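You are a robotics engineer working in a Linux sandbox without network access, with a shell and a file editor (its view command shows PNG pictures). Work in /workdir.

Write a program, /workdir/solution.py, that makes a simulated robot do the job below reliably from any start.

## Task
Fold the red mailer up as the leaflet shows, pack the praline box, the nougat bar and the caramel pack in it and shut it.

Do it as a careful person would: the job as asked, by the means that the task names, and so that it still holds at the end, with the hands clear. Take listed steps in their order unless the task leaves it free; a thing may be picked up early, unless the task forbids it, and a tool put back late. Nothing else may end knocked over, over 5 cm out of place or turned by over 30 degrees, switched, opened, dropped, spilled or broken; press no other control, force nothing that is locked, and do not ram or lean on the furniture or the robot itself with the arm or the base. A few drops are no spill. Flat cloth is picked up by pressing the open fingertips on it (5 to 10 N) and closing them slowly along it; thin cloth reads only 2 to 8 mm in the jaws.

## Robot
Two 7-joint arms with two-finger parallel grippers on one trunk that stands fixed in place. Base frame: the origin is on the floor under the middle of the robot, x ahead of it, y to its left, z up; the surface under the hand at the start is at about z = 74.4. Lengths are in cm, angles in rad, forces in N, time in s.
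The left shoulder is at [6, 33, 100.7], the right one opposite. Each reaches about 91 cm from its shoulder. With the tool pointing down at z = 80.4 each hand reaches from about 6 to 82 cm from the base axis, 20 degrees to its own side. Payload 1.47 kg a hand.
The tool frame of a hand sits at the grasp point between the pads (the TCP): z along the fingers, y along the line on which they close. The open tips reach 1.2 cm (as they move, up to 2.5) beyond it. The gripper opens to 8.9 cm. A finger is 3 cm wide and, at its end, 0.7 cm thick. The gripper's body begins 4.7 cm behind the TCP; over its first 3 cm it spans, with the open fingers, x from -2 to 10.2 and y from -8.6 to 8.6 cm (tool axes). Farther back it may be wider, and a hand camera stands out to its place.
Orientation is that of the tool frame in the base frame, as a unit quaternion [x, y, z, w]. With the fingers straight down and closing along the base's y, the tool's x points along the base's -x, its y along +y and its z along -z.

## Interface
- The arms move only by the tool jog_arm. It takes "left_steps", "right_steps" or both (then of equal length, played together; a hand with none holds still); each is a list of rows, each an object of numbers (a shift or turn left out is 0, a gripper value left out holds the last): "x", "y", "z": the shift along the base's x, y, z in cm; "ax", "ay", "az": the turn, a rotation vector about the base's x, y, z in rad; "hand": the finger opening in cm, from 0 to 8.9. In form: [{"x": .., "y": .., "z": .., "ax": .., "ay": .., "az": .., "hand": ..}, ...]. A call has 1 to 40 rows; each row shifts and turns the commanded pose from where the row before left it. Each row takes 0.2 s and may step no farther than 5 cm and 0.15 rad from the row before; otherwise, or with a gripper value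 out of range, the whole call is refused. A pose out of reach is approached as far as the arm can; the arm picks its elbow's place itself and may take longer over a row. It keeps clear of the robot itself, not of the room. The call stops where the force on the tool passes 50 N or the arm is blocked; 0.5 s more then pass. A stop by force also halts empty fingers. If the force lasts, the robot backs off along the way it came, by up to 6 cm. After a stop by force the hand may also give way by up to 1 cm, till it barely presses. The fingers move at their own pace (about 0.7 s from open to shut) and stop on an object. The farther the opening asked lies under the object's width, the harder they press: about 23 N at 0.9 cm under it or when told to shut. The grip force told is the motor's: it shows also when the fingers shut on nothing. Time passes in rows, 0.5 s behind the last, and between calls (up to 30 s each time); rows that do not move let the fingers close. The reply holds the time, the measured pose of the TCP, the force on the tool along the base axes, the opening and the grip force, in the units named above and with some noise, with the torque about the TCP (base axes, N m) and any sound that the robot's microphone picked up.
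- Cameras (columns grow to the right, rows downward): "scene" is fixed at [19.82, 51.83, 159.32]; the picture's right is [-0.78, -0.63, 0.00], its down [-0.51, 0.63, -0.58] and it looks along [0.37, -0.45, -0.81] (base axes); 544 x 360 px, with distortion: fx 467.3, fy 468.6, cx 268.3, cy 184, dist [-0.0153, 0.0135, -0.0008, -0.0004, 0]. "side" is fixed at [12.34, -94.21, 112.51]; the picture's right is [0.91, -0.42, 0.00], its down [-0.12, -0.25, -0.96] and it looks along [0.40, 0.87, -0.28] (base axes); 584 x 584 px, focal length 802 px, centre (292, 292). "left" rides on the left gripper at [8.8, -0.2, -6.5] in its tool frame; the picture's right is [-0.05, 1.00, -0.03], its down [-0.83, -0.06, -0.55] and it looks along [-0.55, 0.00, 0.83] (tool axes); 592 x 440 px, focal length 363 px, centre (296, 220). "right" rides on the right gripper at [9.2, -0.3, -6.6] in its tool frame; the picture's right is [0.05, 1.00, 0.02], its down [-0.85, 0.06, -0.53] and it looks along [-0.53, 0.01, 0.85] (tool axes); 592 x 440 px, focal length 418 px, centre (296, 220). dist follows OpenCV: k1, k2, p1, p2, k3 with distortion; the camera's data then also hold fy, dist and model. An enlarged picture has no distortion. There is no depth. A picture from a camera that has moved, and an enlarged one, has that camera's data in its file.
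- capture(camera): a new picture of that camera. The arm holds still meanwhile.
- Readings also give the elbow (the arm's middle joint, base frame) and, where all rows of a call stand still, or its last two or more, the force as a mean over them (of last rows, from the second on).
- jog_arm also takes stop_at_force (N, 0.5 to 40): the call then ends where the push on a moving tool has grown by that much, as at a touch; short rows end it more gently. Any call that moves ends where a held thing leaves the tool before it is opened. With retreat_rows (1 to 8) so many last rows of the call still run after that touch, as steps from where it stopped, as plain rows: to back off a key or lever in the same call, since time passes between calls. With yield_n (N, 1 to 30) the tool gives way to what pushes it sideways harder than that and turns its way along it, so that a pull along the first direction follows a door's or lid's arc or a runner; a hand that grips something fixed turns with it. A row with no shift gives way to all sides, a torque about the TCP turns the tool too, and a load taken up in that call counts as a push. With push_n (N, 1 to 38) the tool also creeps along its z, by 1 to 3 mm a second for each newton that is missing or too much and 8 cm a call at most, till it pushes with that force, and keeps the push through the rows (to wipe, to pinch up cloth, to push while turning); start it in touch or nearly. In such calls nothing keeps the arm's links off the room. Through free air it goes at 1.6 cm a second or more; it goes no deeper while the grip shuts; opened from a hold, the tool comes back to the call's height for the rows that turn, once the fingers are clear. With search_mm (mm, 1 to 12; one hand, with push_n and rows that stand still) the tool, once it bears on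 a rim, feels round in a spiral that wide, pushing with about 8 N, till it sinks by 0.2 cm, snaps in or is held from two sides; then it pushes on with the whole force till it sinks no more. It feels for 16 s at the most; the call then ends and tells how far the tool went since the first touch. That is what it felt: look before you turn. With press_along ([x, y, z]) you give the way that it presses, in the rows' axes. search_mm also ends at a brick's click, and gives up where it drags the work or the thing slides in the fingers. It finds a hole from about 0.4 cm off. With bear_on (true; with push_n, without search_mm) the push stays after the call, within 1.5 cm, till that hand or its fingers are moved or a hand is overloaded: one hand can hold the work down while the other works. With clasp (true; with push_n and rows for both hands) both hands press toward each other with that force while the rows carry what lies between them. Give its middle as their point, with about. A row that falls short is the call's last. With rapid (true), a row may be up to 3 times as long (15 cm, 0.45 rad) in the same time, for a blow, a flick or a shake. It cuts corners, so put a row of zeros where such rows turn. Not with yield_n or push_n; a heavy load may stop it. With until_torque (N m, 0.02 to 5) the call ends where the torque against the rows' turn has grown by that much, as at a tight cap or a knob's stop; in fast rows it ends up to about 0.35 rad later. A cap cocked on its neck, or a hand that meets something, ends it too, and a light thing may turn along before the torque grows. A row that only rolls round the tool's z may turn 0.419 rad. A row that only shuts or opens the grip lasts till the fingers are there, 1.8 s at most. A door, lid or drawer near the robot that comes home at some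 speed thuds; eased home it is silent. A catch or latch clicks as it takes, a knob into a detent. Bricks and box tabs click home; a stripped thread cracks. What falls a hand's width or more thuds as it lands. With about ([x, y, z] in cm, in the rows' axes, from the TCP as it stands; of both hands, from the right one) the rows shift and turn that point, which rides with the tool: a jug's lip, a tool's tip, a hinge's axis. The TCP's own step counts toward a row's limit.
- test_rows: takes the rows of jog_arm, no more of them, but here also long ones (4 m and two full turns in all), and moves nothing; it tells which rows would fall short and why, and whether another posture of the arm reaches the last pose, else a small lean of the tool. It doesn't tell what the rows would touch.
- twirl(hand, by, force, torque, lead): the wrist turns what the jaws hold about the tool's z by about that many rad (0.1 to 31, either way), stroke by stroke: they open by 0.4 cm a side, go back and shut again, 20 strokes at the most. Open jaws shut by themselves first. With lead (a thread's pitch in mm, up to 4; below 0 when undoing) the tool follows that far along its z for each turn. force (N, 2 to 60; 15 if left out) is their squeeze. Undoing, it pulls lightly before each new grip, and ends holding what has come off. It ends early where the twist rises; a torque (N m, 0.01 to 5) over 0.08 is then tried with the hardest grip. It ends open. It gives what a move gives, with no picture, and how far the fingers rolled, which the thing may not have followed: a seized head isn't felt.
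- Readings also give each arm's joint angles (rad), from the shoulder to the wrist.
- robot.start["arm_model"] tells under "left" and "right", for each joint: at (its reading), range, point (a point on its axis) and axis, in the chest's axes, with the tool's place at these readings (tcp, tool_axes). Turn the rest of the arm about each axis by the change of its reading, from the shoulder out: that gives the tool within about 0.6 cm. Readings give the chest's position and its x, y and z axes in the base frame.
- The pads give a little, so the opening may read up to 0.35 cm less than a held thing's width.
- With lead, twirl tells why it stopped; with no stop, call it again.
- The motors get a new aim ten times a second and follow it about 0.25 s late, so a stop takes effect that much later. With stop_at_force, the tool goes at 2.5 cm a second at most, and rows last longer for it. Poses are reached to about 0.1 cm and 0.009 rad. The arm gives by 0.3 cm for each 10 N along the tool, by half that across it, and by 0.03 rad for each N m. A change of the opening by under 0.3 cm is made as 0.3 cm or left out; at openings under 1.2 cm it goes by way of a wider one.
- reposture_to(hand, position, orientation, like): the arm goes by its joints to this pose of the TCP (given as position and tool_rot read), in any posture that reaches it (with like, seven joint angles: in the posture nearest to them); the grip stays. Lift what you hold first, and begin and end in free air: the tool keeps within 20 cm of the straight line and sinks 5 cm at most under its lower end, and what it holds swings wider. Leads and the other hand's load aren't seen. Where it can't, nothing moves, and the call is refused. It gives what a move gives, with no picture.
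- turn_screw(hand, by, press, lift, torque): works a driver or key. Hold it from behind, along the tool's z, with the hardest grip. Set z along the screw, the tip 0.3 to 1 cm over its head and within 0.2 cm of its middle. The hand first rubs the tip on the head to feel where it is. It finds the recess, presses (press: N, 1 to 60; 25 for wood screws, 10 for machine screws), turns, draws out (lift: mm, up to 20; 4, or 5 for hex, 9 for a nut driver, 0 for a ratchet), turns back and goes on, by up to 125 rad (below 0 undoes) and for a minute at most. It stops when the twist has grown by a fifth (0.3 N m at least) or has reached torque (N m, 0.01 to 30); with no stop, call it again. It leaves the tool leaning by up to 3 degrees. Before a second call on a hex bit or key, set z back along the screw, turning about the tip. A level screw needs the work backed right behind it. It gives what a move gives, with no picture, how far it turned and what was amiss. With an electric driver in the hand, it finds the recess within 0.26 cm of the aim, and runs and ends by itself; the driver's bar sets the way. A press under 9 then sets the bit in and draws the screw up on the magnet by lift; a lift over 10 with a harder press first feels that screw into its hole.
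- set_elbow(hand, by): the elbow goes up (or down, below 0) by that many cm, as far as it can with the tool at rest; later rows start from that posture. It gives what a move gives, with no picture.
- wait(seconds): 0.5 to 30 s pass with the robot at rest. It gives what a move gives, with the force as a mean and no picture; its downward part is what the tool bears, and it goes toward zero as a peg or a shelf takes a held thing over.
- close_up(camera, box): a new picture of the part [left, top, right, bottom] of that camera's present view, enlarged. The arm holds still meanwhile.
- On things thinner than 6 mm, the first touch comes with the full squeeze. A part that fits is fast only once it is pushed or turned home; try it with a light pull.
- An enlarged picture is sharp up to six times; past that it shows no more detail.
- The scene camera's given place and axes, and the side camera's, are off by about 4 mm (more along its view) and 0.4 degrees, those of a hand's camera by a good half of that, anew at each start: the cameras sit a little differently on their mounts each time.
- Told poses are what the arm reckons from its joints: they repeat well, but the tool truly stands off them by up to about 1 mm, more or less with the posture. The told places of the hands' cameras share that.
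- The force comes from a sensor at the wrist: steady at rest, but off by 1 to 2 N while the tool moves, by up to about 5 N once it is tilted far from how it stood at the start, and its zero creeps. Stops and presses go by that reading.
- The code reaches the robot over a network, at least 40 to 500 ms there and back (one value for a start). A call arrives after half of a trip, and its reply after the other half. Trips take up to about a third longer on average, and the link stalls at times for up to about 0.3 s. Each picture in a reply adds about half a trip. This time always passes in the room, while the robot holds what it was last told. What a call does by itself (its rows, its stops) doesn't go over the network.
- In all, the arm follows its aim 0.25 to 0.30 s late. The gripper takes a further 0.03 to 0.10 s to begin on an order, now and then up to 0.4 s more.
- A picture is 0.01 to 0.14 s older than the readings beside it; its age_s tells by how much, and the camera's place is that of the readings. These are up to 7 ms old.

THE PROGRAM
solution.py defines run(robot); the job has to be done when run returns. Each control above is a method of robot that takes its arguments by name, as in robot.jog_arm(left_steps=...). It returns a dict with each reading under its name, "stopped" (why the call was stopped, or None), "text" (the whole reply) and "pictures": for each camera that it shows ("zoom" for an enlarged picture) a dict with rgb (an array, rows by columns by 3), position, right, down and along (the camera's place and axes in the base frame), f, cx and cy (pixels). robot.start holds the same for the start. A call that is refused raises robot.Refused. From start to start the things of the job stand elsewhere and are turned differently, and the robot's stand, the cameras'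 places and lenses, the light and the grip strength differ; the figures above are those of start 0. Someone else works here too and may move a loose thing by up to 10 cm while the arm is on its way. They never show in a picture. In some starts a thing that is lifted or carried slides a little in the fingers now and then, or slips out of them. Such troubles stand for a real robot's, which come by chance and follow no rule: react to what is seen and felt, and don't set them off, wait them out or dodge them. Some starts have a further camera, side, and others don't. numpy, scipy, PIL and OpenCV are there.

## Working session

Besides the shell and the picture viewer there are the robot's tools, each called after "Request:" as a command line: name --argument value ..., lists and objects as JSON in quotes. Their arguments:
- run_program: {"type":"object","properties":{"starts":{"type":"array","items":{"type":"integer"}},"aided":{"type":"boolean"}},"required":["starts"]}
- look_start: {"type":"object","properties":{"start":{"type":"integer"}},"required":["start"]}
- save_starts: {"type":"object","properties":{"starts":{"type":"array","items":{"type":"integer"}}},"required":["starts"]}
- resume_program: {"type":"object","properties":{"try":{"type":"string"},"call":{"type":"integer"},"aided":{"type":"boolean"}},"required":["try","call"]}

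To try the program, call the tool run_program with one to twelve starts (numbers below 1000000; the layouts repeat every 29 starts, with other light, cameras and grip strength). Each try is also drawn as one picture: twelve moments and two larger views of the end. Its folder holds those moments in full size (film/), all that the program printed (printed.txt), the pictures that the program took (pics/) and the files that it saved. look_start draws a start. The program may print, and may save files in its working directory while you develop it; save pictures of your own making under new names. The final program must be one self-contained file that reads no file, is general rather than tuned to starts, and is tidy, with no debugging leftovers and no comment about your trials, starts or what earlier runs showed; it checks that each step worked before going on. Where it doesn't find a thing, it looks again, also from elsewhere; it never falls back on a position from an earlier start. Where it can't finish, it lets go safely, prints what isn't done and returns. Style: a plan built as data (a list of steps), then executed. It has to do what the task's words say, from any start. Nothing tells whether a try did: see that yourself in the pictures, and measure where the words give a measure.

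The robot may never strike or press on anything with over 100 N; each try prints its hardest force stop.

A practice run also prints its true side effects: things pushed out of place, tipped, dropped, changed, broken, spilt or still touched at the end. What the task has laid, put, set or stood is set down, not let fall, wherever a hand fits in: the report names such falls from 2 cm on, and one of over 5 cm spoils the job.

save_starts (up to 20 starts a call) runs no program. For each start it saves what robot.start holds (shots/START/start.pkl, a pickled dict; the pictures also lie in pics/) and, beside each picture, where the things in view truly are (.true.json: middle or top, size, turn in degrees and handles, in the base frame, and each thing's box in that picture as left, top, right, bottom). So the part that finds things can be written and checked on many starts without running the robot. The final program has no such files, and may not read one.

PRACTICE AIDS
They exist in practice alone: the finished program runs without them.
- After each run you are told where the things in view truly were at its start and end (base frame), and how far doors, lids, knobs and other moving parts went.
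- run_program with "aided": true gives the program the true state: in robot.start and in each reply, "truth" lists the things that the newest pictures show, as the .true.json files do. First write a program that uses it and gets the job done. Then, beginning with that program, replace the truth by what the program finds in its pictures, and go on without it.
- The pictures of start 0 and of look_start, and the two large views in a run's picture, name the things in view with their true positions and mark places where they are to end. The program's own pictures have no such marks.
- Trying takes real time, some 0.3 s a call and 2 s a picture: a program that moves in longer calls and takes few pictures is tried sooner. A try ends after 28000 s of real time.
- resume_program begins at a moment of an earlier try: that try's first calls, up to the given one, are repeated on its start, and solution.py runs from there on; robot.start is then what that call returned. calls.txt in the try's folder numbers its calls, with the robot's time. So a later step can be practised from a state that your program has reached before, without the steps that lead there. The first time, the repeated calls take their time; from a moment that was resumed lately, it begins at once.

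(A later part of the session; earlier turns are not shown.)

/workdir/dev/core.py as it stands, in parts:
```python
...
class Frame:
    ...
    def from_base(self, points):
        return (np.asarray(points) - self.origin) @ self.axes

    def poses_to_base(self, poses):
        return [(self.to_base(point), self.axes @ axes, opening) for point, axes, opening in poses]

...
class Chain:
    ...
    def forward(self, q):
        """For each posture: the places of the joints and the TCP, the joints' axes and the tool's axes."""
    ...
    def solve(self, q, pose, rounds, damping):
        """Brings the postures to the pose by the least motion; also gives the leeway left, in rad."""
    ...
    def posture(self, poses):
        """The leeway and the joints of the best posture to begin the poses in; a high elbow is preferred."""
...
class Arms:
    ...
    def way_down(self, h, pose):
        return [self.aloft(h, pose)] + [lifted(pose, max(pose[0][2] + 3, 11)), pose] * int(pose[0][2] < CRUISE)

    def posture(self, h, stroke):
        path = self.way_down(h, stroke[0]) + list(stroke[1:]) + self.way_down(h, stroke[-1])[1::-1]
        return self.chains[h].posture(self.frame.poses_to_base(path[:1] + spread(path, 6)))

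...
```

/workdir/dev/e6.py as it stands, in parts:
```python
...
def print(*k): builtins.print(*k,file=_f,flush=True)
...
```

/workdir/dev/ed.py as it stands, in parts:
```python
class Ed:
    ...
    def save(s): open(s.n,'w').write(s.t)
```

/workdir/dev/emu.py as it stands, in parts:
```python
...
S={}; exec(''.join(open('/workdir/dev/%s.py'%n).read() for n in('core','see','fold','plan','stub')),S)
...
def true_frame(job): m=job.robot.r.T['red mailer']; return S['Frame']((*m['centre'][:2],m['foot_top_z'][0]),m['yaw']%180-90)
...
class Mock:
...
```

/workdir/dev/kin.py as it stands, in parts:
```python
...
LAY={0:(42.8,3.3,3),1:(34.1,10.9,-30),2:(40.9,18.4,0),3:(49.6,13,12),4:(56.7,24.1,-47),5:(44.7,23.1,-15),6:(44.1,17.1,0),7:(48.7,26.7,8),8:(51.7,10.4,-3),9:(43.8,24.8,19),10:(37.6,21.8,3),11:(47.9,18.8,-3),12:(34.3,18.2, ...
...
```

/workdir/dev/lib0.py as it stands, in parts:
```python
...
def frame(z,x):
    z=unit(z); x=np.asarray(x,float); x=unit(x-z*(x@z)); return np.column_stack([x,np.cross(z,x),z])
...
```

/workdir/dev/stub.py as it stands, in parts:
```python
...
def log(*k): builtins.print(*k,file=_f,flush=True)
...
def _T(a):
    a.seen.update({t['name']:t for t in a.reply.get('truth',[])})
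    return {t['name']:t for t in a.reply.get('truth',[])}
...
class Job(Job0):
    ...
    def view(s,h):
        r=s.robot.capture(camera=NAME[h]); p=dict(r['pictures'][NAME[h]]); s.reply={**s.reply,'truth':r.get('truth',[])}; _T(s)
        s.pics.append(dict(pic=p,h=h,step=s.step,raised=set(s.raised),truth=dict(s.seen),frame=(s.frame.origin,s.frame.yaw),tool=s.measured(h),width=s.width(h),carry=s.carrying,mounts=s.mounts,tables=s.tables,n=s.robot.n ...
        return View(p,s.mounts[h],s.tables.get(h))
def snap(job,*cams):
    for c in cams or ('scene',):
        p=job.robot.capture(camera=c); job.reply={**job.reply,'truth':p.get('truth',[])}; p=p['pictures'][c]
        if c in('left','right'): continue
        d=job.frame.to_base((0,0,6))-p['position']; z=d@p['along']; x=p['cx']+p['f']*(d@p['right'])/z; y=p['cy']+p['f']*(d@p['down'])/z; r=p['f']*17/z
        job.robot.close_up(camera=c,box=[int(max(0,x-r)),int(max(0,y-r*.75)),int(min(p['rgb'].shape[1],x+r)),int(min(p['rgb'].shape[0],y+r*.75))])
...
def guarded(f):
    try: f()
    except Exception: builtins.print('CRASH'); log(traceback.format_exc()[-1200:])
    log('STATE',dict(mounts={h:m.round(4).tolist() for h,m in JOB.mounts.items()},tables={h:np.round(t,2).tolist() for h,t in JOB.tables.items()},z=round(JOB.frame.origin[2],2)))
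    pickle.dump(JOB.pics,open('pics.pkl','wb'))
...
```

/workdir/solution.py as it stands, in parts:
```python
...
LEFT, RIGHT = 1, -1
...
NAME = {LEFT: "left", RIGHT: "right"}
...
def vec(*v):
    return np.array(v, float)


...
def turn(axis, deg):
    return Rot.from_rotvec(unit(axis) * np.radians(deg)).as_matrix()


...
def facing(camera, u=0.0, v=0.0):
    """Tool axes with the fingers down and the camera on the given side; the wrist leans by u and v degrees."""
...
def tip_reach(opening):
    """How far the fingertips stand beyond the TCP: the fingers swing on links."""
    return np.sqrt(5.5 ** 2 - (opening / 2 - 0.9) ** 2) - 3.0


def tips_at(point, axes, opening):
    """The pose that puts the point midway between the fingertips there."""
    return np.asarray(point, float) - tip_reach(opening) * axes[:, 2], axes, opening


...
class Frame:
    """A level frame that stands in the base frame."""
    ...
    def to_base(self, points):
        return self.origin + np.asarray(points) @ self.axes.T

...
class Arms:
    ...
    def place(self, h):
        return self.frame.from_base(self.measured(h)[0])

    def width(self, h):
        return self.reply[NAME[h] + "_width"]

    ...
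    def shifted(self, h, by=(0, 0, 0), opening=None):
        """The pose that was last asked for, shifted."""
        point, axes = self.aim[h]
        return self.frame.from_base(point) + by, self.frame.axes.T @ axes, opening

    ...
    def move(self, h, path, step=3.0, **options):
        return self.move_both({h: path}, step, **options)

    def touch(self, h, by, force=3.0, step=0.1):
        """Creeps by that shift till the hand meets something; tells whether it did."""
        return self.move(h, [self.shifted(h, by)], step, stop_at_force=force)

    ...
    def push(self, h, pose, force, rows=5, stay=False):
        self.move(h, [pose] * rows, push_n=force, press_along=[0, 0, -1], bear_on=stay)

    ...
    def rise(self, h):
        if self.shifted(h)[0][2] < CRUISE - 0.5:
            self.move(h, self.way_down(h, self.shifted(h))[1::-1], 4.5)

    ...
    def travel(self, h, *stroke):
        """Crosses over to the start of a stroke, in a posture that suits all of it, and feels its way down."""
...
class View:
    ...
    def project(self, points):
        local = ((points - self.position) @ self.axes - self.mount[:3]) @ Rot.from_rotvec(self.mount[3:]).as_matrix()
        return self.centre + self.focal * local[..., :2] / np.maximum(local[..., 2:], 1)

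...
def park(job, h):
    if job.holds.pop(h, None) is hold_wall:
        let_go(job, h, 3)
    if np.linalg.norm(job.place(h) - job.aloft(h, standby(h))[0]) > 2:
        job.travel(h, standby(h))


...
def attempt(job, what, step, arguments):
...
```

```bash
cd /workdir && cat runs/*/log.txt runs/*/printed.txt 2>/dev/null | grep -o -E "\(row [0-9]+: [a-z][^;]*;" | sed -E 's/row [0-9]+//' | sort | uniq -c; cat dev/emu dev/emu.py dev/why.py; grep -h "^STATE" runs/071_start{38,39,41,43}/log.txt; grep -h -E "tight|way 0.[012]" runs/07[01]*/log.txt | cut -c1-60 | wc -l
```

```text
      1 (: joint 1 at its end (1 is at the shoulder);
      2 (: joint 2, 4 at its end (1 is at the shoulder);
      2 (: joint 4 at its end (1 is at the shoulder);
      2 (: joint 7 at its end (1 is at the shoulder);
      3 (: the arm is stretched;
     18 (: the arm would meet the robot's body;
#!/bin/bash
cd /workdir; export OMP_NUM_THREADS=1 OPENBLAS_NUM_THREADS=1
python3 dev/emu.py 0 1 2 3 4 5 6 > /tmp/e1 2>&1 & python3 dev/emu.py 7 8 9 10 11 12 13 14 > /tmp/e2 2>&1; wait; cat /tmp/e1 /tmp/e2 | grep -v '^ *$'
# kinematic dry run of the whole plan on the known layouts
import sys,os,json,glob; sys.path.insert(0,'/workdir/dev'); os.chdir('/tmp')
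from kin import *
from feas import clear
S={}; exec(''.join(open('/workdir/dev/%s.py'%n).read() for n in('core','see','fold','plan','stub')),S)
S['require']=lambda *k:None
def touch(s,h,by,force=3,step=.1): s.move(h,[s.shifted(h,np.array(by)*0.5)]); return True
S['Arms'].touch=touch; S['has_card']=lambda *k:True
DRAG=S['drag']
def true_frame(job): m=job.robot.r.T['red mailer']; return S['Frame']((*m['centre'][:2],m['foot_top_z'][0]),m['yaw']%180-90)
def look(s,h,share=0): s.frame=true_frame(s); return True
class FV:
    red=np.zeros(1)
    def surroundings(s,e): return 0,0
def spot(view,frame,sweet,slack):
    job=S['JOB']; t=job.robot.r.T[job.step[9:]]; return frame.from_base(t['centre'])*(1,1,0),S['heading'](t['yaw']-frame.yaw),*t['size'][:2]
def is_packed(job,h,sweet,goal): S['locate'](job,h); return False
S['Job'].look=look; S['Job'].view=lambda s,h:FV(); S['Job'].share=lambda *k:0
S.update(search=lambda *k:0,fit=lambda *k:(true_frame(S['JOB']),1),spot_sweet=spot,overhang=lambda v,s,*k:s.length/2,is_packed=is_packed,feel_card=lambda *k:.39)
class Mock:
    Refused=Exception
    def __init__(m,s,lay=None):
        d=pickle.load(open(f'/workdir/shots/{s}/start.pkl','rb')); m.K=arms(s); m.q={h:np.array([d[n+'_joint angles']]) for h,n in S['NAME'].items()}
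        m.T={}
        for f in glob.glob(f'/workdir/shots/{s}/pics/*.true.json'):
            for t in json.load(open(f))['things']: m.T[t['name']]=t
        if lay: m.T['red mailer']['centre'][:2]=lay[:2]; m.T['red mailer']['yaw']=lay[2]-90
        m.aim={h:[x[0] for x in m.K[h].fk(m.q[h])[:2]] for h in m.q}; m.t=0; m.bad={}; m.job=None; m.rep=0
        m.start={**d,**m.reply()}
    def reply(m):
        r=dict(stopped=None,text='t: click',t=m.t,truth=list(m.T.values()),pictures={'left':{},'right':{}})
        for h,n in S['NAME'].items():
            r.update({n+'_position':m.aim[h][0],n+'_tool_rot':Rot.from_matrix(m.aim[h][1]).as_quat(),n+'_width':0.3,n+'_wrist_force':[0,0,0],n+'_joint angles':m.q[h][0]})
        return r
    def jog_arm(m,left_steps=(),right_steps=(),**o):
        m.t+=0.7+0.2*max(len(left_steps),len(right_steps))
        for h,rows in((1,left_steps),(-1,right_steps)):
            k=m.K[h]
            for r in rows:
                d=np.array([r[c] for c in'xyz']); w=np.array([r['a'+c] for c in'xyz']); assert np.linalg.norm(d)<5 and np.linalg.norm(w)<0.15
                if 'stop_at_force' in o: m.t+=max(0,np.linalg.norm(d)/2.5-0.2)
                m.aim[h]=[m.aim[h][0]+d,Rot.from_rotvec(w).as_matrix()@m.aim[h][1]]
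                q,e=k.step(m.q[h],*m.aim[h],n=4,lam=0.004,mx=0.3)
                if e[0]>0.1: q,e=k.step(q,*m.aim[h],n=60,lam=0.004,mx=0.1)
                if np.abs(q-m.q[h]).max()>0.6: m.bad.setdefault((m.job.step.replace('the ','')[:20],'LR'[h<0]),set()).add('fast')
                m.q[h]=q; lim=np.minimum(q-k.rng[:,0],k.rng[:,1]-q)[0]
                key=(m.job.step.replace('the ','')[:20],'LR'[h<0])
                if e[0]>0.15: m.bad.setdefault(key,set()).add('X'+('^' if m.aim[h][0][2]>88 else ''))
                if os.environ.get('DBG') and os.environ['DBG']==key[0]+key[1]: print(m.job.frame.from_base(m.aim[h][0]).round(1),q[0],e)
                if lim.min()<0.05: m.bad.setdefault(key,set()).add('j%d'%(lim.argmin()+1))
        return m.reply()
    def reposture_to(m,hand,position,orientation,like):
        h=1 if hand=='left' else -1; m.aim[h]=[np.array(position),Rot.from_quat(orientation).as_matrix()]; m.q[h],e=m.K[h].step(np.array([like]),*m.aim[h],n=30,lam=0.01); m.rep+=1; m.t+=3; return m.reply()
    def wait(m,seconds): m.t+=seconds; return m.reply()
    def capture(m,camera): return m.reply()
def go(s,lay=None):
    m=Mock(s,lay); job=m.job=S['Job'](m); ways=[]
    S['st']=lambda a,n,*k,**w: ways.append('{%s %s}'%(''.join(x[0] for x in a.step.split() if x!='the'),n.replace(', ',',').replace('way ','').replace('0.30 ','').replace('tight ',''))) if n.startswith(('way','tight')) and not (n[:3]=='way' and ('(' not in n or 'pack' in a.step) and '0.30' in n) and not (n[0]=='t' and float(n.split()[-1])>0.15) else None
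    def drag(job,goal):
        m.T['red mailer']['centre'][:2]=goal.origin[:2]; m.T['red mailer']['yaw']=goal.yaw-90; ways.append('->%s %.0f'%(goal.origin[:2].round(),goal.yaw)); DRAG(job,goal)
    S['drag']=drag
    for what,step,args in S['PLAN']:
        job.step=what; f=job.frame; step(job,*args)
    print(s,lay or LAY[s],'t=%d rep=%d'%(m.t,m.rep),*ways,'\n     ',' '.join('[%s %s %s]'%(*k,','.join(sorted(v))) for k,v in m.bad.items()),flush=True)
if __name__=='__main__':
    for s in(map(int,sys.argv[1:]) if len(sys.argv)>1 else LAY): go(s)
import sys; sys.path.insert(0,'/workdir/dev')
from emu import *
def why(job,h,stroke):
    l,q=job.posture(h,stroke); path=job.way_down(h,stroke[0])+list(stroke[1:])+job.way_down(h,stroke[-1])[1::-1]
    P=path[:1]+S['spread'](path,6); q=q[None]; print('leeway %.2f'%l)
    for p0,p in zip(P,job.frame.poses_to_base(P)):
        q0=q; q,sp=job.chains[h].solve(q,p,4,.2)
        if sp[0]<0.3 or np.abs(q-q0).max()>.5 or p0 is P[0]: print('  ',p0[0].round(),q[0],sp,np.abs(q-q0).max().round(2))
def J(s):
    m=Mock(s); job=S['Job'](m); job.spot_blank(1); return job
if __name__=='__main__':
  for s,i in((1,10),(7,10),(12,2),(12,3),(12,4),(10,4)):
    job=J(s); print(s,i); why(job,*S['farthest_strokes'](job,job.frame)[i])
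STATE {'mounts': {1: [0.1999, 0.3105, 0.0102, 0.0058, -0.0008, 0.0029], -1: [0.0509, 0.0702, 0.1106, 0.0016, -0.0015, 0.0062]}, 'tables': {1: [0.07999999821186066, -0.47999998927116394], -1: [0.25999999046325684, -0.4300000071525574]}, 'z': np.float64(74.43)}
STATE {'mounts': {1: [-0.222, 0.1703, -0.1364, 0.007, -0.0043, -0.006], -1: [-0.2164, 0.2689, 0.1174, 0.0037, -0.0, 0.0018]}, 'tables': {1: [0.27000001072883606, -0.15000000596046448], -1: [0.3400000035762787, -0.20999999344348907]}, 'z': np.float64(73.24)}
STATE {'mounts': {1: [0.0393, -0.1619, 0.1063, -0.0019, -0.001, -0.0001], -1: [0.0289, 0.1097, 0.1909, 0.002, 0.0005, -0.0046]}, 'tables': {1: [0.1599999964237213, -0.28999999165534973], -1: [0.1599999964237213, -0.33000001311302185]}, 'z': np.float64(74.7)}
STATE {'mounts': {1: [0.0377, 0.1314, -0.4605, -0.0018, 0.0026, 0.0003], -1: [-0.2629, 0.0111, 0.2409, 0.0002, -0.0008, -0.0031]}, 'tables': {1: [0.18000000715255737, -0.3199999928474426], -1: [0.17000000178813934, -0.38999998569488525]}, 'z': np.float64(74.49)}
25
```

View /workdir/runs/071_start39/film.png

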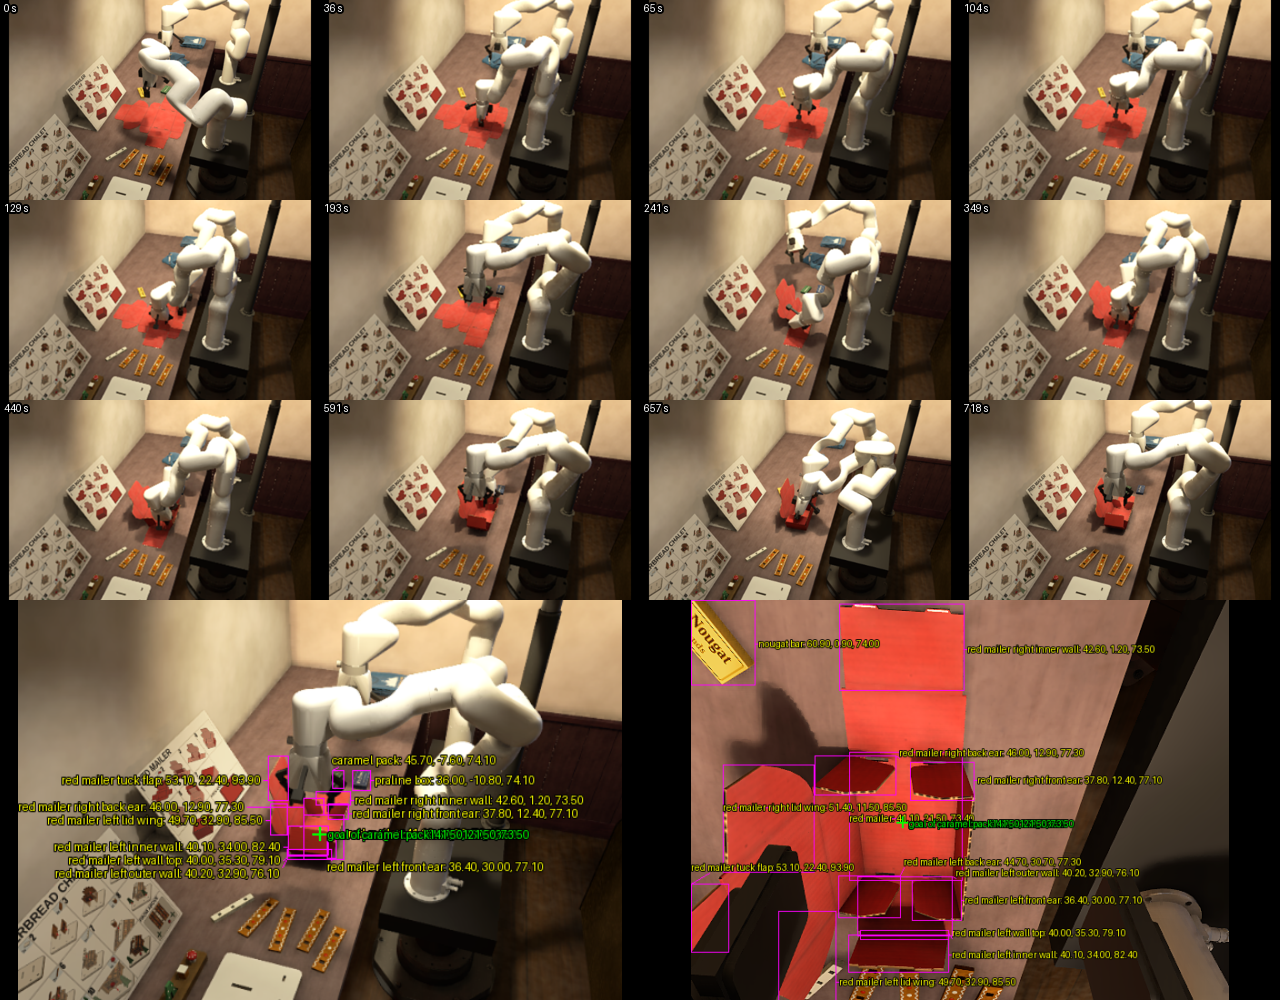

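```bash
cd /workdir && for d in runs/070* runs/071_start{29,30,33,36}; do echo "#### $d"; grep -E "  press [0-9]|hardest|home [23]|click" $d/log.txt | sed -E 's/ w[0-9].*//; s/.*click.*/CLICK/; s/  press / /; s/ +/ /g' | tr '\n' ';'; echo; done
cat > /tmp/r.py <<'E'
import sys; sys.path.insert(0,'/workdir/dev')
from emu import *
def J(s,lay=None):
    m=Mock(s,lay); job=S['Job'](m); job.frame=true_frame(job); return job
def info(job,h):
    st=S['roll_and_rock'](h); l,q=job.posture(h,st); c=job.chains[h]
    path=job.way_down(h,st[0])+st[1:-2]; P=job.frame.poses_to_base(path[:1]+S['spread'](path,3)); q=q[None]
    for p in P: q,sp=c.solve(q,p,4,.2)
    q2,_=c.solve(q,job.frame.poses_to_base([st[-2]])[0],8,.2)
    places,axes,tool=c.forward(q); R=np.concatenate([np.cross(axes, places[:, -1:] - places[:, :-1]), 30 * axes], 2)[0]
    return '%.2f %s dq %.2f sv %.1f'%(l,q[0].round(2),np.abs(q2-q).max(),np.linalg.svd(R)[1][-1])
if __name__=='__main__':
  for s in range(15):
    job=J(s); print(s,LAY[s],info(job,1),'|',info(job,-1)[-15:])
E
python3 /tmp/r.py
```

```text
#### runs/070_start31
 0 5.05 l F[ 0.1 -0.1 6.6]; 0 4.16 l F[0.5 0.5 4.6]; 5 3.68 l F[-0. 0.7 8.5];CLICK; 5 3.35 l F[-7. -1.1 28.4]; home 3.27 l F[-2.4 -0.4 6.3]; 0 4.99 r F[0.7 1.1 3.4]; 0 3.65 r F[-1.4 -2. 4.5]; 5 3.44 r F[-4.5 -5.7 11.2];CLICK; 5 3.30 r F[ 0.8 -0.5 -0.2]; home 3.24 r F[ -9.2 -13.8 27.9];
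#### runs/071_start29
 0 5.07 l F[-0.3 1. 6.6]; 0 3.97 l F[ 0.4 -0. 4.2]; 5 3.63 l F[-2.1 2.3 11.5];CLICK; 5 3.38 l F[-3. 2.5 11.4]; home 3.33 l F[-8.6 9.1 31. ]; 0 5.25 r F[-0.8 -0.6 6.9]; 0 4.08 r F[-0.5 -1.1 4.6]; 5 3.59 r F[-1.5 -1.9 9.8];CLICK; 5 3.36 r F[-0.5 -1.4 3.9]; home 3.25 r F[-9.1 -8.4 30.9];
#### runs/071_start30
 0 4.69 l F[ 1. -0.6 3.8]; 0 3.65 l F[-1.2 -0.4 7.1]; 5 3.58 l F[-3.1 -0.3 12.6]; 5 3.49 l F[-7.1 -1.4 27. ];CLICK; 6 3.25 l F[-8.3 -2.5 33. ]; home 3.23 l F[-8.6 -3.1 31.4]; 0 4.69 r F[0.3 6.3 2.8]; 0 3.58 r F[-0.3 4.4 9.8]; 5 3.42 r F[ 0.3 4.8 10.7];CLICK; 5 3.25 r F[-2. -2.7 28.4]; home 3.22 r F[ -2.4 -10.1 30.7];
#### runs/071_start33
 0 4.96 l F[-0.8 0.4 -2.1]; 0 3.63 l F[-2.3 0.4 9.9]; 5 3.55 l F[-2.4 0.8 12.4]; 5 3.48 l F[-8. -1.7 28.1]; 6 3.45 l F[-9. -1.9 32.4];CLICK; 8 3.18 l F[-10.8 -2.6 38.5]; home 3.23 l F[-11.9 -4.5 32. ]; 0 4.93 r F[ 0.6 2.9 -0.8]; 0 3.59 r F[-1.8 -2. 9.4]; 5 3.40 r F[-3.4 -5.9 11.6];CLICK; 5 3.24 r F[-2.3 -2.9 8.4]; home 3.24 r F[ -7.8 -16. 29.7];
#### runs/071_start36
 0 4.73 l F[ 0.4 -0.2 4.7]; 0 3.69 l F[-3.1 -0.8 9.4]; 5 3.65 l F[-2.9 -1.7 12.1];CLICK; 5 3.31 l F[-6.9 -3.7 28.3]; home 3.31 l F[-7.5 -0.6 24.2]; 0 5.09 r F[-0.4 -1.6 7.8]; 0 3.77 r F[-0.6 -1. 5.6]; 5 3.60 r F[-3.3 -5.1 12.6]; 5 3.59 r F[ -9.9 -10.7 27.1]; 6 3.55 r F[-12. -14.6 34.1];CLICK; 8 3.22 r F[-11.7 -15.1 37.9]; home 3.29 r F[ -9.4 -10.7 24.9];
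0 (42.8, 3.3, 3) 0.30 [ 0.49  0.09  0.02  2.56 -0.44  0.31 -2.17] dq 0.11 sv 6.1 |  dq 0.11 sv 7.2
1 (34.1, 10.9, -30) 0.30 [-0.93 -0.67  1.5   2.7   1.33  0.66  2.1 ] dq 0.06 sv 8.5 | dq 0.12 sv 11.1
2 (40.9, 18.4, 0) 0.30 [-1.18 -0.88  1.54  2.7   1.41  0.79  2.38] dq 0.09 sv 10.0 | dq 0.13 sv 10.7
3 (49.6, 13, 12) 0.30 [ 0.6   0.15 -0.33  2.54 -0.26  0.26 -2.41] dq 0.14 sv 5.7 | dq 0.10 sv 11.0
4 (56.7, 24.1, -47) 0.30 [-0.11  0.49  0.14  1.95  0.22  0.54  2.15] dq 0.11 sv 10.9 |  dq 0.23 sv 6.7
5 (44.7, 23.1, -15) 0.30 [-1.72 -0.49  1.85  2.52  1.21  0.52  2.01] dq 0.07 sv 7.5 | dq 0.14 sv 10.9
6 (44.1, 17.1, 0) 0.30 [-1.31 -0.75  1.65  2.59  1.32  0.67  2.43] dq 0.09 sv 9.4 | dq 0.12 sv 10.7
7 (48.7, 26.7, 8) 0.30 [-1.79 -0.55  1.86  2.51  1.19  0.49  2.38] dq 0.09 sv 7.7 |  dq 0.12 sv 9.4
8 (51.7, 10.4, -3) 0.30 [ 2.2  -0.72 -1.89  2.27 -1.24  0.74 -2.04] dq 0.07 sv 11.2 | dq 0.11 sv 10.7
9 (43.8, 24.8, 19) 0.30 [ 0.88 -0.18 -1.    2.79 -0.78  0.28 -2.21] dq 0.09 sv 5.3 | dq 0.09 sv 10.6
10 (37.6, 21.8, 3) 0.12 [-1.14 -1.2   1.52  2.83  1.59  1.06  2.3 ] dq 0.08 sv 11.1 | dq 0.13 sv 10.8
11 (47.9, 18.8, -3) 0.30 [-1.6  -0.54  1.83  2.48  1.11  0.51  2.42] dq 0.08 sv 8.1 | dq 0.12 sv 11.1
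12 (34.3, 18.2, 3) 0.16 [ 0.56 -0.39 -0.53  3.01 -0.78  0.31 -2.31] dq 0.11 sv 6.7 | dq 0.13 sv 10.1
13 (52, 21.2, -2) 0.30 [-1.81 -0.62  1.92  2.35  1.14  0.58  2.37] dq 0.07 sv 9.6 | dq 0.12 sv 10.2
14 (36.1, 13.7, -22) 0.30 [-1.01 -0.73  1.5   2.71  1.35  0.7   2.13] dq 0.07 sv 8.9 | dq 0.13 sv 10.9
```

```bash
cd /workdir && sed -n 243,258p runs/071_start43/calls.txt | cut -c1-260; grep -B2 -A1 -E "press 5 3.(30|38|36|24) " runs/070*/log.txt runs/071_start{29,33}/log.txt -h | cut -c1-130
cat > /tmp/r2.py <<'E'
exec(open('/tmp/r.py').read().split("if __name__")[0])
job=J(14,(37.1,12.9,-23)); job.frame.origin[2]=74.49; print(info(job,1))
import glob
for f in sorted(glob.glob('/workdir/shots/*')):
    T={}
    for g in glob.glob(f+'/pics/*.true.json'):
        for t in json.load(open(g))['things']: T[t['name']]=t
    if 'red mailer' not in T: continue
    m=T['red mailer']; F=S['Frame']((*m['centre'][:2],0),m['yaw']%180-90)
    o=[(n[:6],*F.from_base(t['centre'])[:2].round().astype(int).tolist()) for n,t in T.items() if 'mailer' not in n and 'goal' not in n and 'centre' in t and 3<F.from_base(t['centre'])[0]<22 and -30<F.from_base(t['centre'])[1]<-10]
    if o: print(f.split('/')[-1],o,end='; ')
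E
python3 /tmp/r2.py
```

```text
243 613.0 s jog_arm
244 614.7 s jog_arm
245 618.9 s reposture_to
246 620.6 s jog_arm
247 622.6 s jog_arm
248 631.3 s jog_arm
249 632.6 s jog_arm
250 634.4 s jog_arm
251 636.8 s jog_arm
252 637.8 s jog_arm
253 639.7 s jog_arm
254 641.5 s jog_arm
255 642.9 s jog_arm
256 644.6 s jog_arm
257 644.9 s capture
258 645.4 s capture
   ! 271 jog_arm ['row 2 (right hand): LEFT'] ['r'] [-3.1, -0.2, 26.0] [-0.1, -1.0, 0.6] [([41.0, 19.0], -91.0)]
   ! 272 jog_arm ['row 1 (right hand): LEFT'] ['r'] [-3.3, -0.2, 26.0] [0.8, -0.5, -0.2] [([41.0, 19.0], -91.0)]
  press 5 3.30 r F[ 0.8 -0.5 -0.2] w1.12 [0.1 0.1 0.2] -0/0 
   ! 273 jog_arm ['row 3 (right hand): LEFT'] ['r'] [-3.1, -0.5, 26.2] [-1.6, -2.9, 2.1] [([41.0, 19.0], -91.0)]
--
  press 5 3.63 l F[-2.1  2.3 11.5] w1.22 [0.  0.1 0.1] 0/0 LIW=119 LWT=60 RBE=84
   ! 213 jog_arm ['heard: click, click', 'row 5 (left hand): LEFT'] ['l'] [-1.0, 0.7, 3.7] [-1.3, -0.6, 6.2] [([42.6, 3.3], -88.0)
  press 5 3.38 l F[-3.   2.5 11.4] w1.19 [0.1 0.1 0.1] -1/0 LIW=100 LWT=80 RBE=84
   ! 215 jog_arm ['row 3 (left hand): LEFT'] ['l'] [-0.6, 2.1, 3.8] [-1.3, -0.6, 6.2] [([42.6, 3.2], -89.0)]
--
   ! 268 jog_arm ['heard: click, click', 'row 5 (right hand): LEFT'] ['r'] [-3.0, -0.5, 24.7] [-1.6, -2.0, 5.1] [([42.8, 3.1], -88
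   ! 269 jog_arm ['row 1 (right hand): LEFT'] ['r'] [-3.6, -0.2, 25.7] [-0.5, -1.4, 3.9] [([42.8, 3.1], -88.0)]
  press 5 3.36 r F[-0.5 -1.4  3.9] w1.15 [ 0.  -0.   0.1] 0/0 LIW=96 LWT=84 RIW=99 RWT=82
   ! 270 jog_arm ['row 3 (right hand): LEFT'] ['r'] [-3.5, -0.4, 25.4] [-1.3, -2.3, 3.5] [([42.8, 3.1], -88.0)]
--
  press 5 3.40 r F[-3.4 -5.9 11.6] w1.15 [-0.1  0.1  0.1] 0/0 RIW=105 RWT=76
   ! 299 jog_arm ['heard: click, click', 'row 5 (right hand): LEFT'] ['r'] [-3.5, -1.1, 26.1] [-1.8, -0.3, 2.9] [([53.5, 20.5], -1
  press 5 3.24 r F[-2.3 -2.9  8.4] w1.12 [-0.1  0.1  0.1] 0/0 
   ! 301 jog_arm ['row 2 (right hand): LEFT'] ['r'] [-3.5, -1.3, 26.4] [-3.2, -2.7, 4.3] [([53.5, 20.5], -107.0)]
0.30 [-0.81 -0.17  1.26  2.76  0.65  0.24  2.59] dq 0.14 sv 3.7
10 [('carame', 7, -30)]; 11 [('nougat', 22, -20)]; 12 [('carame', 15, -20)]; 13 [('carame', 16, -24)]; 3 [('pralin', 6, -27)]; 32 [('pralin', 6, -27)]; 33 [('pralin', 14, -27)]; 35 [('pralin', 14, -28)]; 36 [('nougat', 11, -24)]; 37 [('carame', 15, -23)]; 39 [('carame', 7, -30)]; 4 [('pralin', 14, -27)]; 40 [('nougat', 22, -20)]; 41 [('carame', 15, -20)]; 42 [('carame', 16, -24)]; 6 [('pralin', 14, -28)]; 61 [('pralin', 6, -27)]; 62 [('pralin', 14, -27)]; 7 [('nougat', 11, -24)]; 8 [('carame', 15, -23)]; 
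```

```bash
cd /workdir && cat >> dev/stub.py <<'E'
def resumed(robot,raised=(),holds={}):
    job=Job(robot); job.mounts={h:np.array(m) for h,m in STATE['mounts'].items()}; job.tables=STATE['tables']
    if 'red mailer' not in job.seen: snap(job,'left','right'); _T(job)
    m=job.seen['red mailer']; job.frame=Frame((*m['centre'][:2],STATE['z']),m['yaw']%180-90); job.raised=set(raised); job.holds=dict(holds)
    return job
def execute(job,steps):
    for s in steps:
        if not attempt(job,*s): return log('GAVE UP')
WALLS=[('wall',1),('wall',-1)]
def exact(keys):
    global ang
    def ang(a):
        T={''.join(w[0] for w in n.split()[2:]).upper():t['now'] for n,t in _T(a).items() if 'now' in t and 'mailer' in n}
        return ' '.join('%s=%.1f'%(n,T[n]) for n in keys.split() if n in T)
E
cat > dev/rs <<'E'
#!/bin/bash
# dev/rs 071_start41 e9.py
cd /workdir; dev/mk $2; grep -h "^STATE" runs/$1/log.txt | sed 's/^STATE /STATE=/' >> solution.py
E
chmod +x dev/rs
cat > dev/e9.py <<'E'
def variant(job,h,c,force,openings,du=-0.06,pic=False):
    log('variant',c,force,openings,du)
    job.travel(h, tips_at((c, 9.55 * h, 9), turn(W, 7 * h) @ facing(h * V, v=2 * h), 8.9))
    job.touch(h, -3 * W, 4)
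    job.push(h, job.shifted(h), force, 3, stay=True)
    for opening in openings:
        job.push(h, job.shifted(h, vec(du, -0.06 * h, 0), opening), force, 3, stay=True)
        st(job, 'd %.2f' % (job.place(h)[2] - tip_reach(job.width(h))), h)
        if pic and opening<5:
            v=job.view(-h); x,y=v.project(job.frame.to_base((0,9*h,5))); job.robot.close_up(camera=NAME[-h],box=[int(x-90),int(max(0,y-50)),int(x+90),int(y+50)])
    job.move(h,[job.shifted(h,4*W)]); job.rise(h); job.look(-h)
def run(robot):
    def f():
        job=resumed(robot,WALLS); exact('FW BW RFE RBE'); park(job,LEFT); h=RIGHT
        def look(h):
            m=_T(job)['red mailer']; job.frame=Frame((*m['centre'][:2],STATE['z']),m['yaw']%180-90)
        job.look=look
        variant(job,h,0.2,6,(7.5,6,4.5,3.4),pic=True)
        variant(job,h,0.6,6,(7.5,6,5,4.2),0)
        variant(job,h,0.2,12,(7.5,6,5,4.2),0)
        variant(job,h,0.2,6,(7.5,6,5,4.2),-0.2)
    guarded(f)
E
dev/rs 071_start41 e9.py
```

```text
(no output)
```

Request:
resume_program --try "071_start41" --call 219 --aided true

```text
start 41: the program ran to its end; ended at 661 s after 54 calls; force stops 0; side effects: none; picture: runs/072_start41/film.png
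truly, at the start (base frame, cm): red mailer middle [34.3, 18.2, 74.8], turned -87.0 degrees; praline box middle [51.4, -15.2, 75.5], turned 44.0 degrees; red mailer inside top [34.7, 18.2, 75.0], turned -87.0 degrees; nougat bar middle [37.4, -12.7, 75.4], turned 76.0 degrees; caramel pack middle [50.8, -0.5, 75.4], turned -3.0 degrees; red mailer back wall middle [43.6, 18.6, 74.8], turned to -0.0 degrees (shut 90.0, open 0.0); red mailer left back ear middle [42.9, 30.2, 74.8], turned to 0.0 degrees (shut 90.0, open 0.0); red mailer lid middle [52.8, 19.1, 74.8], turned to -0.0 degrees (shut 90.0, open 0.0); red mailer right back ear middle [44.1, 7.0, 74.8], turned to 0.0 degrees (shut 90.0, open 0.0); red mailer left outer wall middle [33.7, 31.0, 74.8], turned to -0.0 degrees (shut 90.0, open 0.0); red mailer left lid wing middle [52.3, 29.9, 74.8], turned to 0.0 degrees (shut 90.0, open 0.0); red mailer right inner wall middle [35.3, -2.1, 74.8], turned to 0.0 degrees (shut 90.0, open 0.0); red mailer right outer wall middle [34.9, 5.4, 74.8], turned to -0.0 degrees (shut 90.0, open 0.0); red mailer right lid wing middle [53.4, 8.3, 74.8], turned to 0.0 degrees (shut 90.0, open 0.0); red mailer left wall top middle [33.5, 34.7, 74.8], turned to 0.0 degrees (shut 90.0, open 0.0); red mailer front wall middle [25.0, 17.7, 74.8], turned to 0.0 degrees (shut 90.0, open 0.0)
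truly, at the end (base frame, cm): red mailer middle [35.4, 11.6, 74.8], turned -91.0 degrees; praline box middle [51.4, -15.2, 75.5], turned 44.0 degrees; red mailer inside top [35.8, 11.6, 75.0], turned -91.0 degrees; nougat bar middle [36.9, -18.2, 75.4], turned 80.0 degrees; caramel pack middle [50.1, -6.1, 75.4], turned -38.0 degrees; red mailer tuck flap middle [47.3, 11.5, 95.4], turned to 0.0 degrees (shut 90.0, open 0.0); red mailer right lid wing middle [44.6, 0.7, 87.0], turned to -0.9 degrees (shut 90.0, open 0.0); red mailer lid middle [44.7, 11.5, 87.0], turned to -1.6 degrees (shut 90.0, open 0.0); red mailer left inner wall middle [35.6, 26.8, 83.8], turned to 25.2 degrees (shut 90.0, open 0.0); red mailer left lid wing middle [44.8, 22.3, 87.0], turned to 1.2 degrees (shut 90.0, open 0.0); red mailer left wall top middle [35.6, 25.7, 80.3], turned to 0.6 degrees (shut 90.0, open 0.0); red mailer right front ear middle [31.3, 2.8, 78.6], turned to 93.4 degrees (shut 90.0, open 0.0); red mailer right back ear middle [39.5, 2.6, 78.7], turned to 91.2 degrees (shut 90.0, open 0.0); red mailer front wall middle [28.8, 11.7, 78.2], turned to 78.7 degrees (shut 90.0, open 0.0); red mailer back wall middle [42.2, 11.5, 78.2], turned to 74.8 degrees (shut 90.0, open 0.0); red mailer left outer wall middle [35.5, 23.2, 77.4], turned to 49.1 degrees (shut 90.0, open 0.0)
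truly, parts that move: red mailer back wall turns from 90 (shut) to 0 (open) degrees: -0 at the start, -0.2 to 132.3 on the way, 74.8 at the end; red mailer left back ear turns from 90 (shut) to 0 (open) degrees: 0 at the start, 0 to 154 on the way, 89 at the end; red mailer lid turns from 90 (shut) to 0 (open) degrees: -0 at the start, -13.6 to 0.5 on the way, -1.6 at the end; red mailer right back ear turns from 90 (shut) to 0 (open) degrees: 0 at the start, -3.6 to 153.1 on the way, 91.2 at the end; red mailer left outer wall turns from 90 (shut) to 0 (open) degrees: -0 at the start, -0 to 89.2 on the way, 49.1 at the end; red mailer left lid wing turns from 90 (shut) to 0 (open) degrees: 0 at the start, 0 to 1.3 on the way, 1.2 at the end; red mailer right inner wall turns from 90 (shut) to 0 (open) degrees: 0 at the start, -0.1 to 1 on the way, 0.8 at the end; red mailer right outer wall turns from 90 (shut) to 0 (open) degrees: -0 at the start, -5.2 to 2.8 on the way, 0 at the end
```

```bash
cd /workdir && d=$(ls -d runs/* | tail -1); grep -v STATE $d/log.txt | cut -c1-140; ls $d/pics | grep png
```

```text
variant 0.2 6 (7.5, 6, 4.5, 3.4) -0.06
  d 6.55 r F[-0.   0.7  5. ] w7.39 [0.  0.  0.1] 0/0 FW=79.7 BW=69.9 RFE=92.2 RBE=77.5
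  d 5.75 r F[-0.1 -0.6  5.6] w6.15 [0.  0.  0.1] 0/0 FW=90.2 BW=80.5 RFE=91.1 RBE=80.2
  d 5.69 r F[-0.2  0.9  5.4] w4.60 [0.  0.  0.1] 0/0 FW=92.2 BW=82.4 RFE=91.2 RBE=81.3
   ! 13 close_up ['3.29 times; it has an f, cx and cy of its own'] [] None None [([35.3, 11.6], -91.0)]
  d 5.35 r F[0.6 0.1 5.9] w3.49 [0.  0.  0.1] 0/0 FW=91.6 BW=86.4 RFE=91.3 RBE=82.5
   ! 16 close_up ['3.29 times; it has an f, cx and cy of its own'] [] None None [([35.3, 11.6], -91.0)]
variant 0.6 6 (7.5, 6, 5, 4.2) 0
  d 6.83 r F[ 0.7 -0.6  6.8] w7.60 [0.  0.  0.1] 0/0 FW=86.3 BW=80.7 RFE=92.1 RBE=87.0
   ! 25 jog_arm ['row 1 (right hand): LEFT'] ['r'] [0.2, 0.5, 0.2] [0.7, 0.1, 2.7] [([35.3, 11.6], -91.0)]
  d 6.78 r F[ 0.8 -0.8  7.8] w6.11 [0.  0.  0.1] 0/0 FW=78.7 BW=83.2 RFE=92.3 RBE=92.4
  d 6.69 r F[ 1.1 -0.2  6.1] w5.08 [0.  0.  0.1] 0/0 FW=78.7 BW=86.5 RFE=92.3 RBE=93.7
  d 6.66 r F[ 0.6 -0.4  6.2] w4.24 [0.  0.  0.1] 0/0 FW=78.7 BW=87.8 RFE=92.3 RBE=95.1
variant 0.2 12 (7.5, 6, 5, 4.2) 0
  d 6.41 r F[-0.4 -0.8 12. ] w7.69 [0.  0.  0.1] 0/0 FW=92.3 BW=85.3 RFE=90.9 RBE=99.0
  d 6.45 r F[ 0.9 -0.3 10.8] w6.11 [0.  0.  0.1] 0/0 FW=92.1 BW=87.7 RFE=91.3 RBE=102.2
  d 6.41 r F[ 0.5 -0.7 12. ] w5.04 [0.  0.  0.1] 0/0 FW=87.7 BW=89.4 RFE=91.5 RBE=103.4
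   ! 39 jog_arm ['row 2 (right hand): LEFT'] ['r'] [0.2, 0.5, 0.0] [0.2, -0.2, 3.7] [([35.3, 11.6], -91.0)]
  d 6.48 r F[-0.7 -0.6 10.8] w4.12 [0.  0.  0.1] 0/0 FW=78.7 BW=87.9 RFE=91.5 RBE=106.2
variant 0.2 6 (7.5, 6, 5, 4.2) -0.2
  d 6.76 r F[ 0.6 -0.7  6.9] w7.60 [0.  0.  0.1] 0/0 FW=86.3 BW=82.6 RFE=93.5 RBE=96.3
  d 6.63 r F[1.5 0.4 6.6] w5.96 [0.  0.  0.1] 0/0 FW=90.2 BW=88.4 RFE=94.0 RBE=98.6
   ! 50 jog_arm ['row 3 (right hand): LEFT'] ['r'] [0.1, 0.0, 0.0] [1.0, 0.4, 2.2] [([35.3, 11.6], -91.0)]
  d 6.50 r F[-0.3 -0.2  5.5] w4.96 [0.  0.  0.1] 0/0 FW=91.9 BW=78.5 RFE=95.7 RBE=94.1
  d 6.53 r F[-0.8 -0.4  6.1] w4.03 [0.1 0.  0.1] 0/0 FW=92.3 BW=74.8 RFE=95.4 RBE=91.2
274_left.png
275_zoom.png
278_left.png
279_zoom.png
```

```bash
cd /workdir && python3 -c "
from PIL import Image
a=[Image.open('runs/072_start41/pics/%d_zoom.png'%i) for i in (275,279)]
o=Image.new('RGB',(a[0].width*2,a[0].height)); [o.paste(x,(i*a[0].width,0)) for i,x in enumerate(a)]; o.point(lambda v:min(255,int(255*(v/255)**0.6))).save('/tmp/a.png')"
```

```text
(no output)
```

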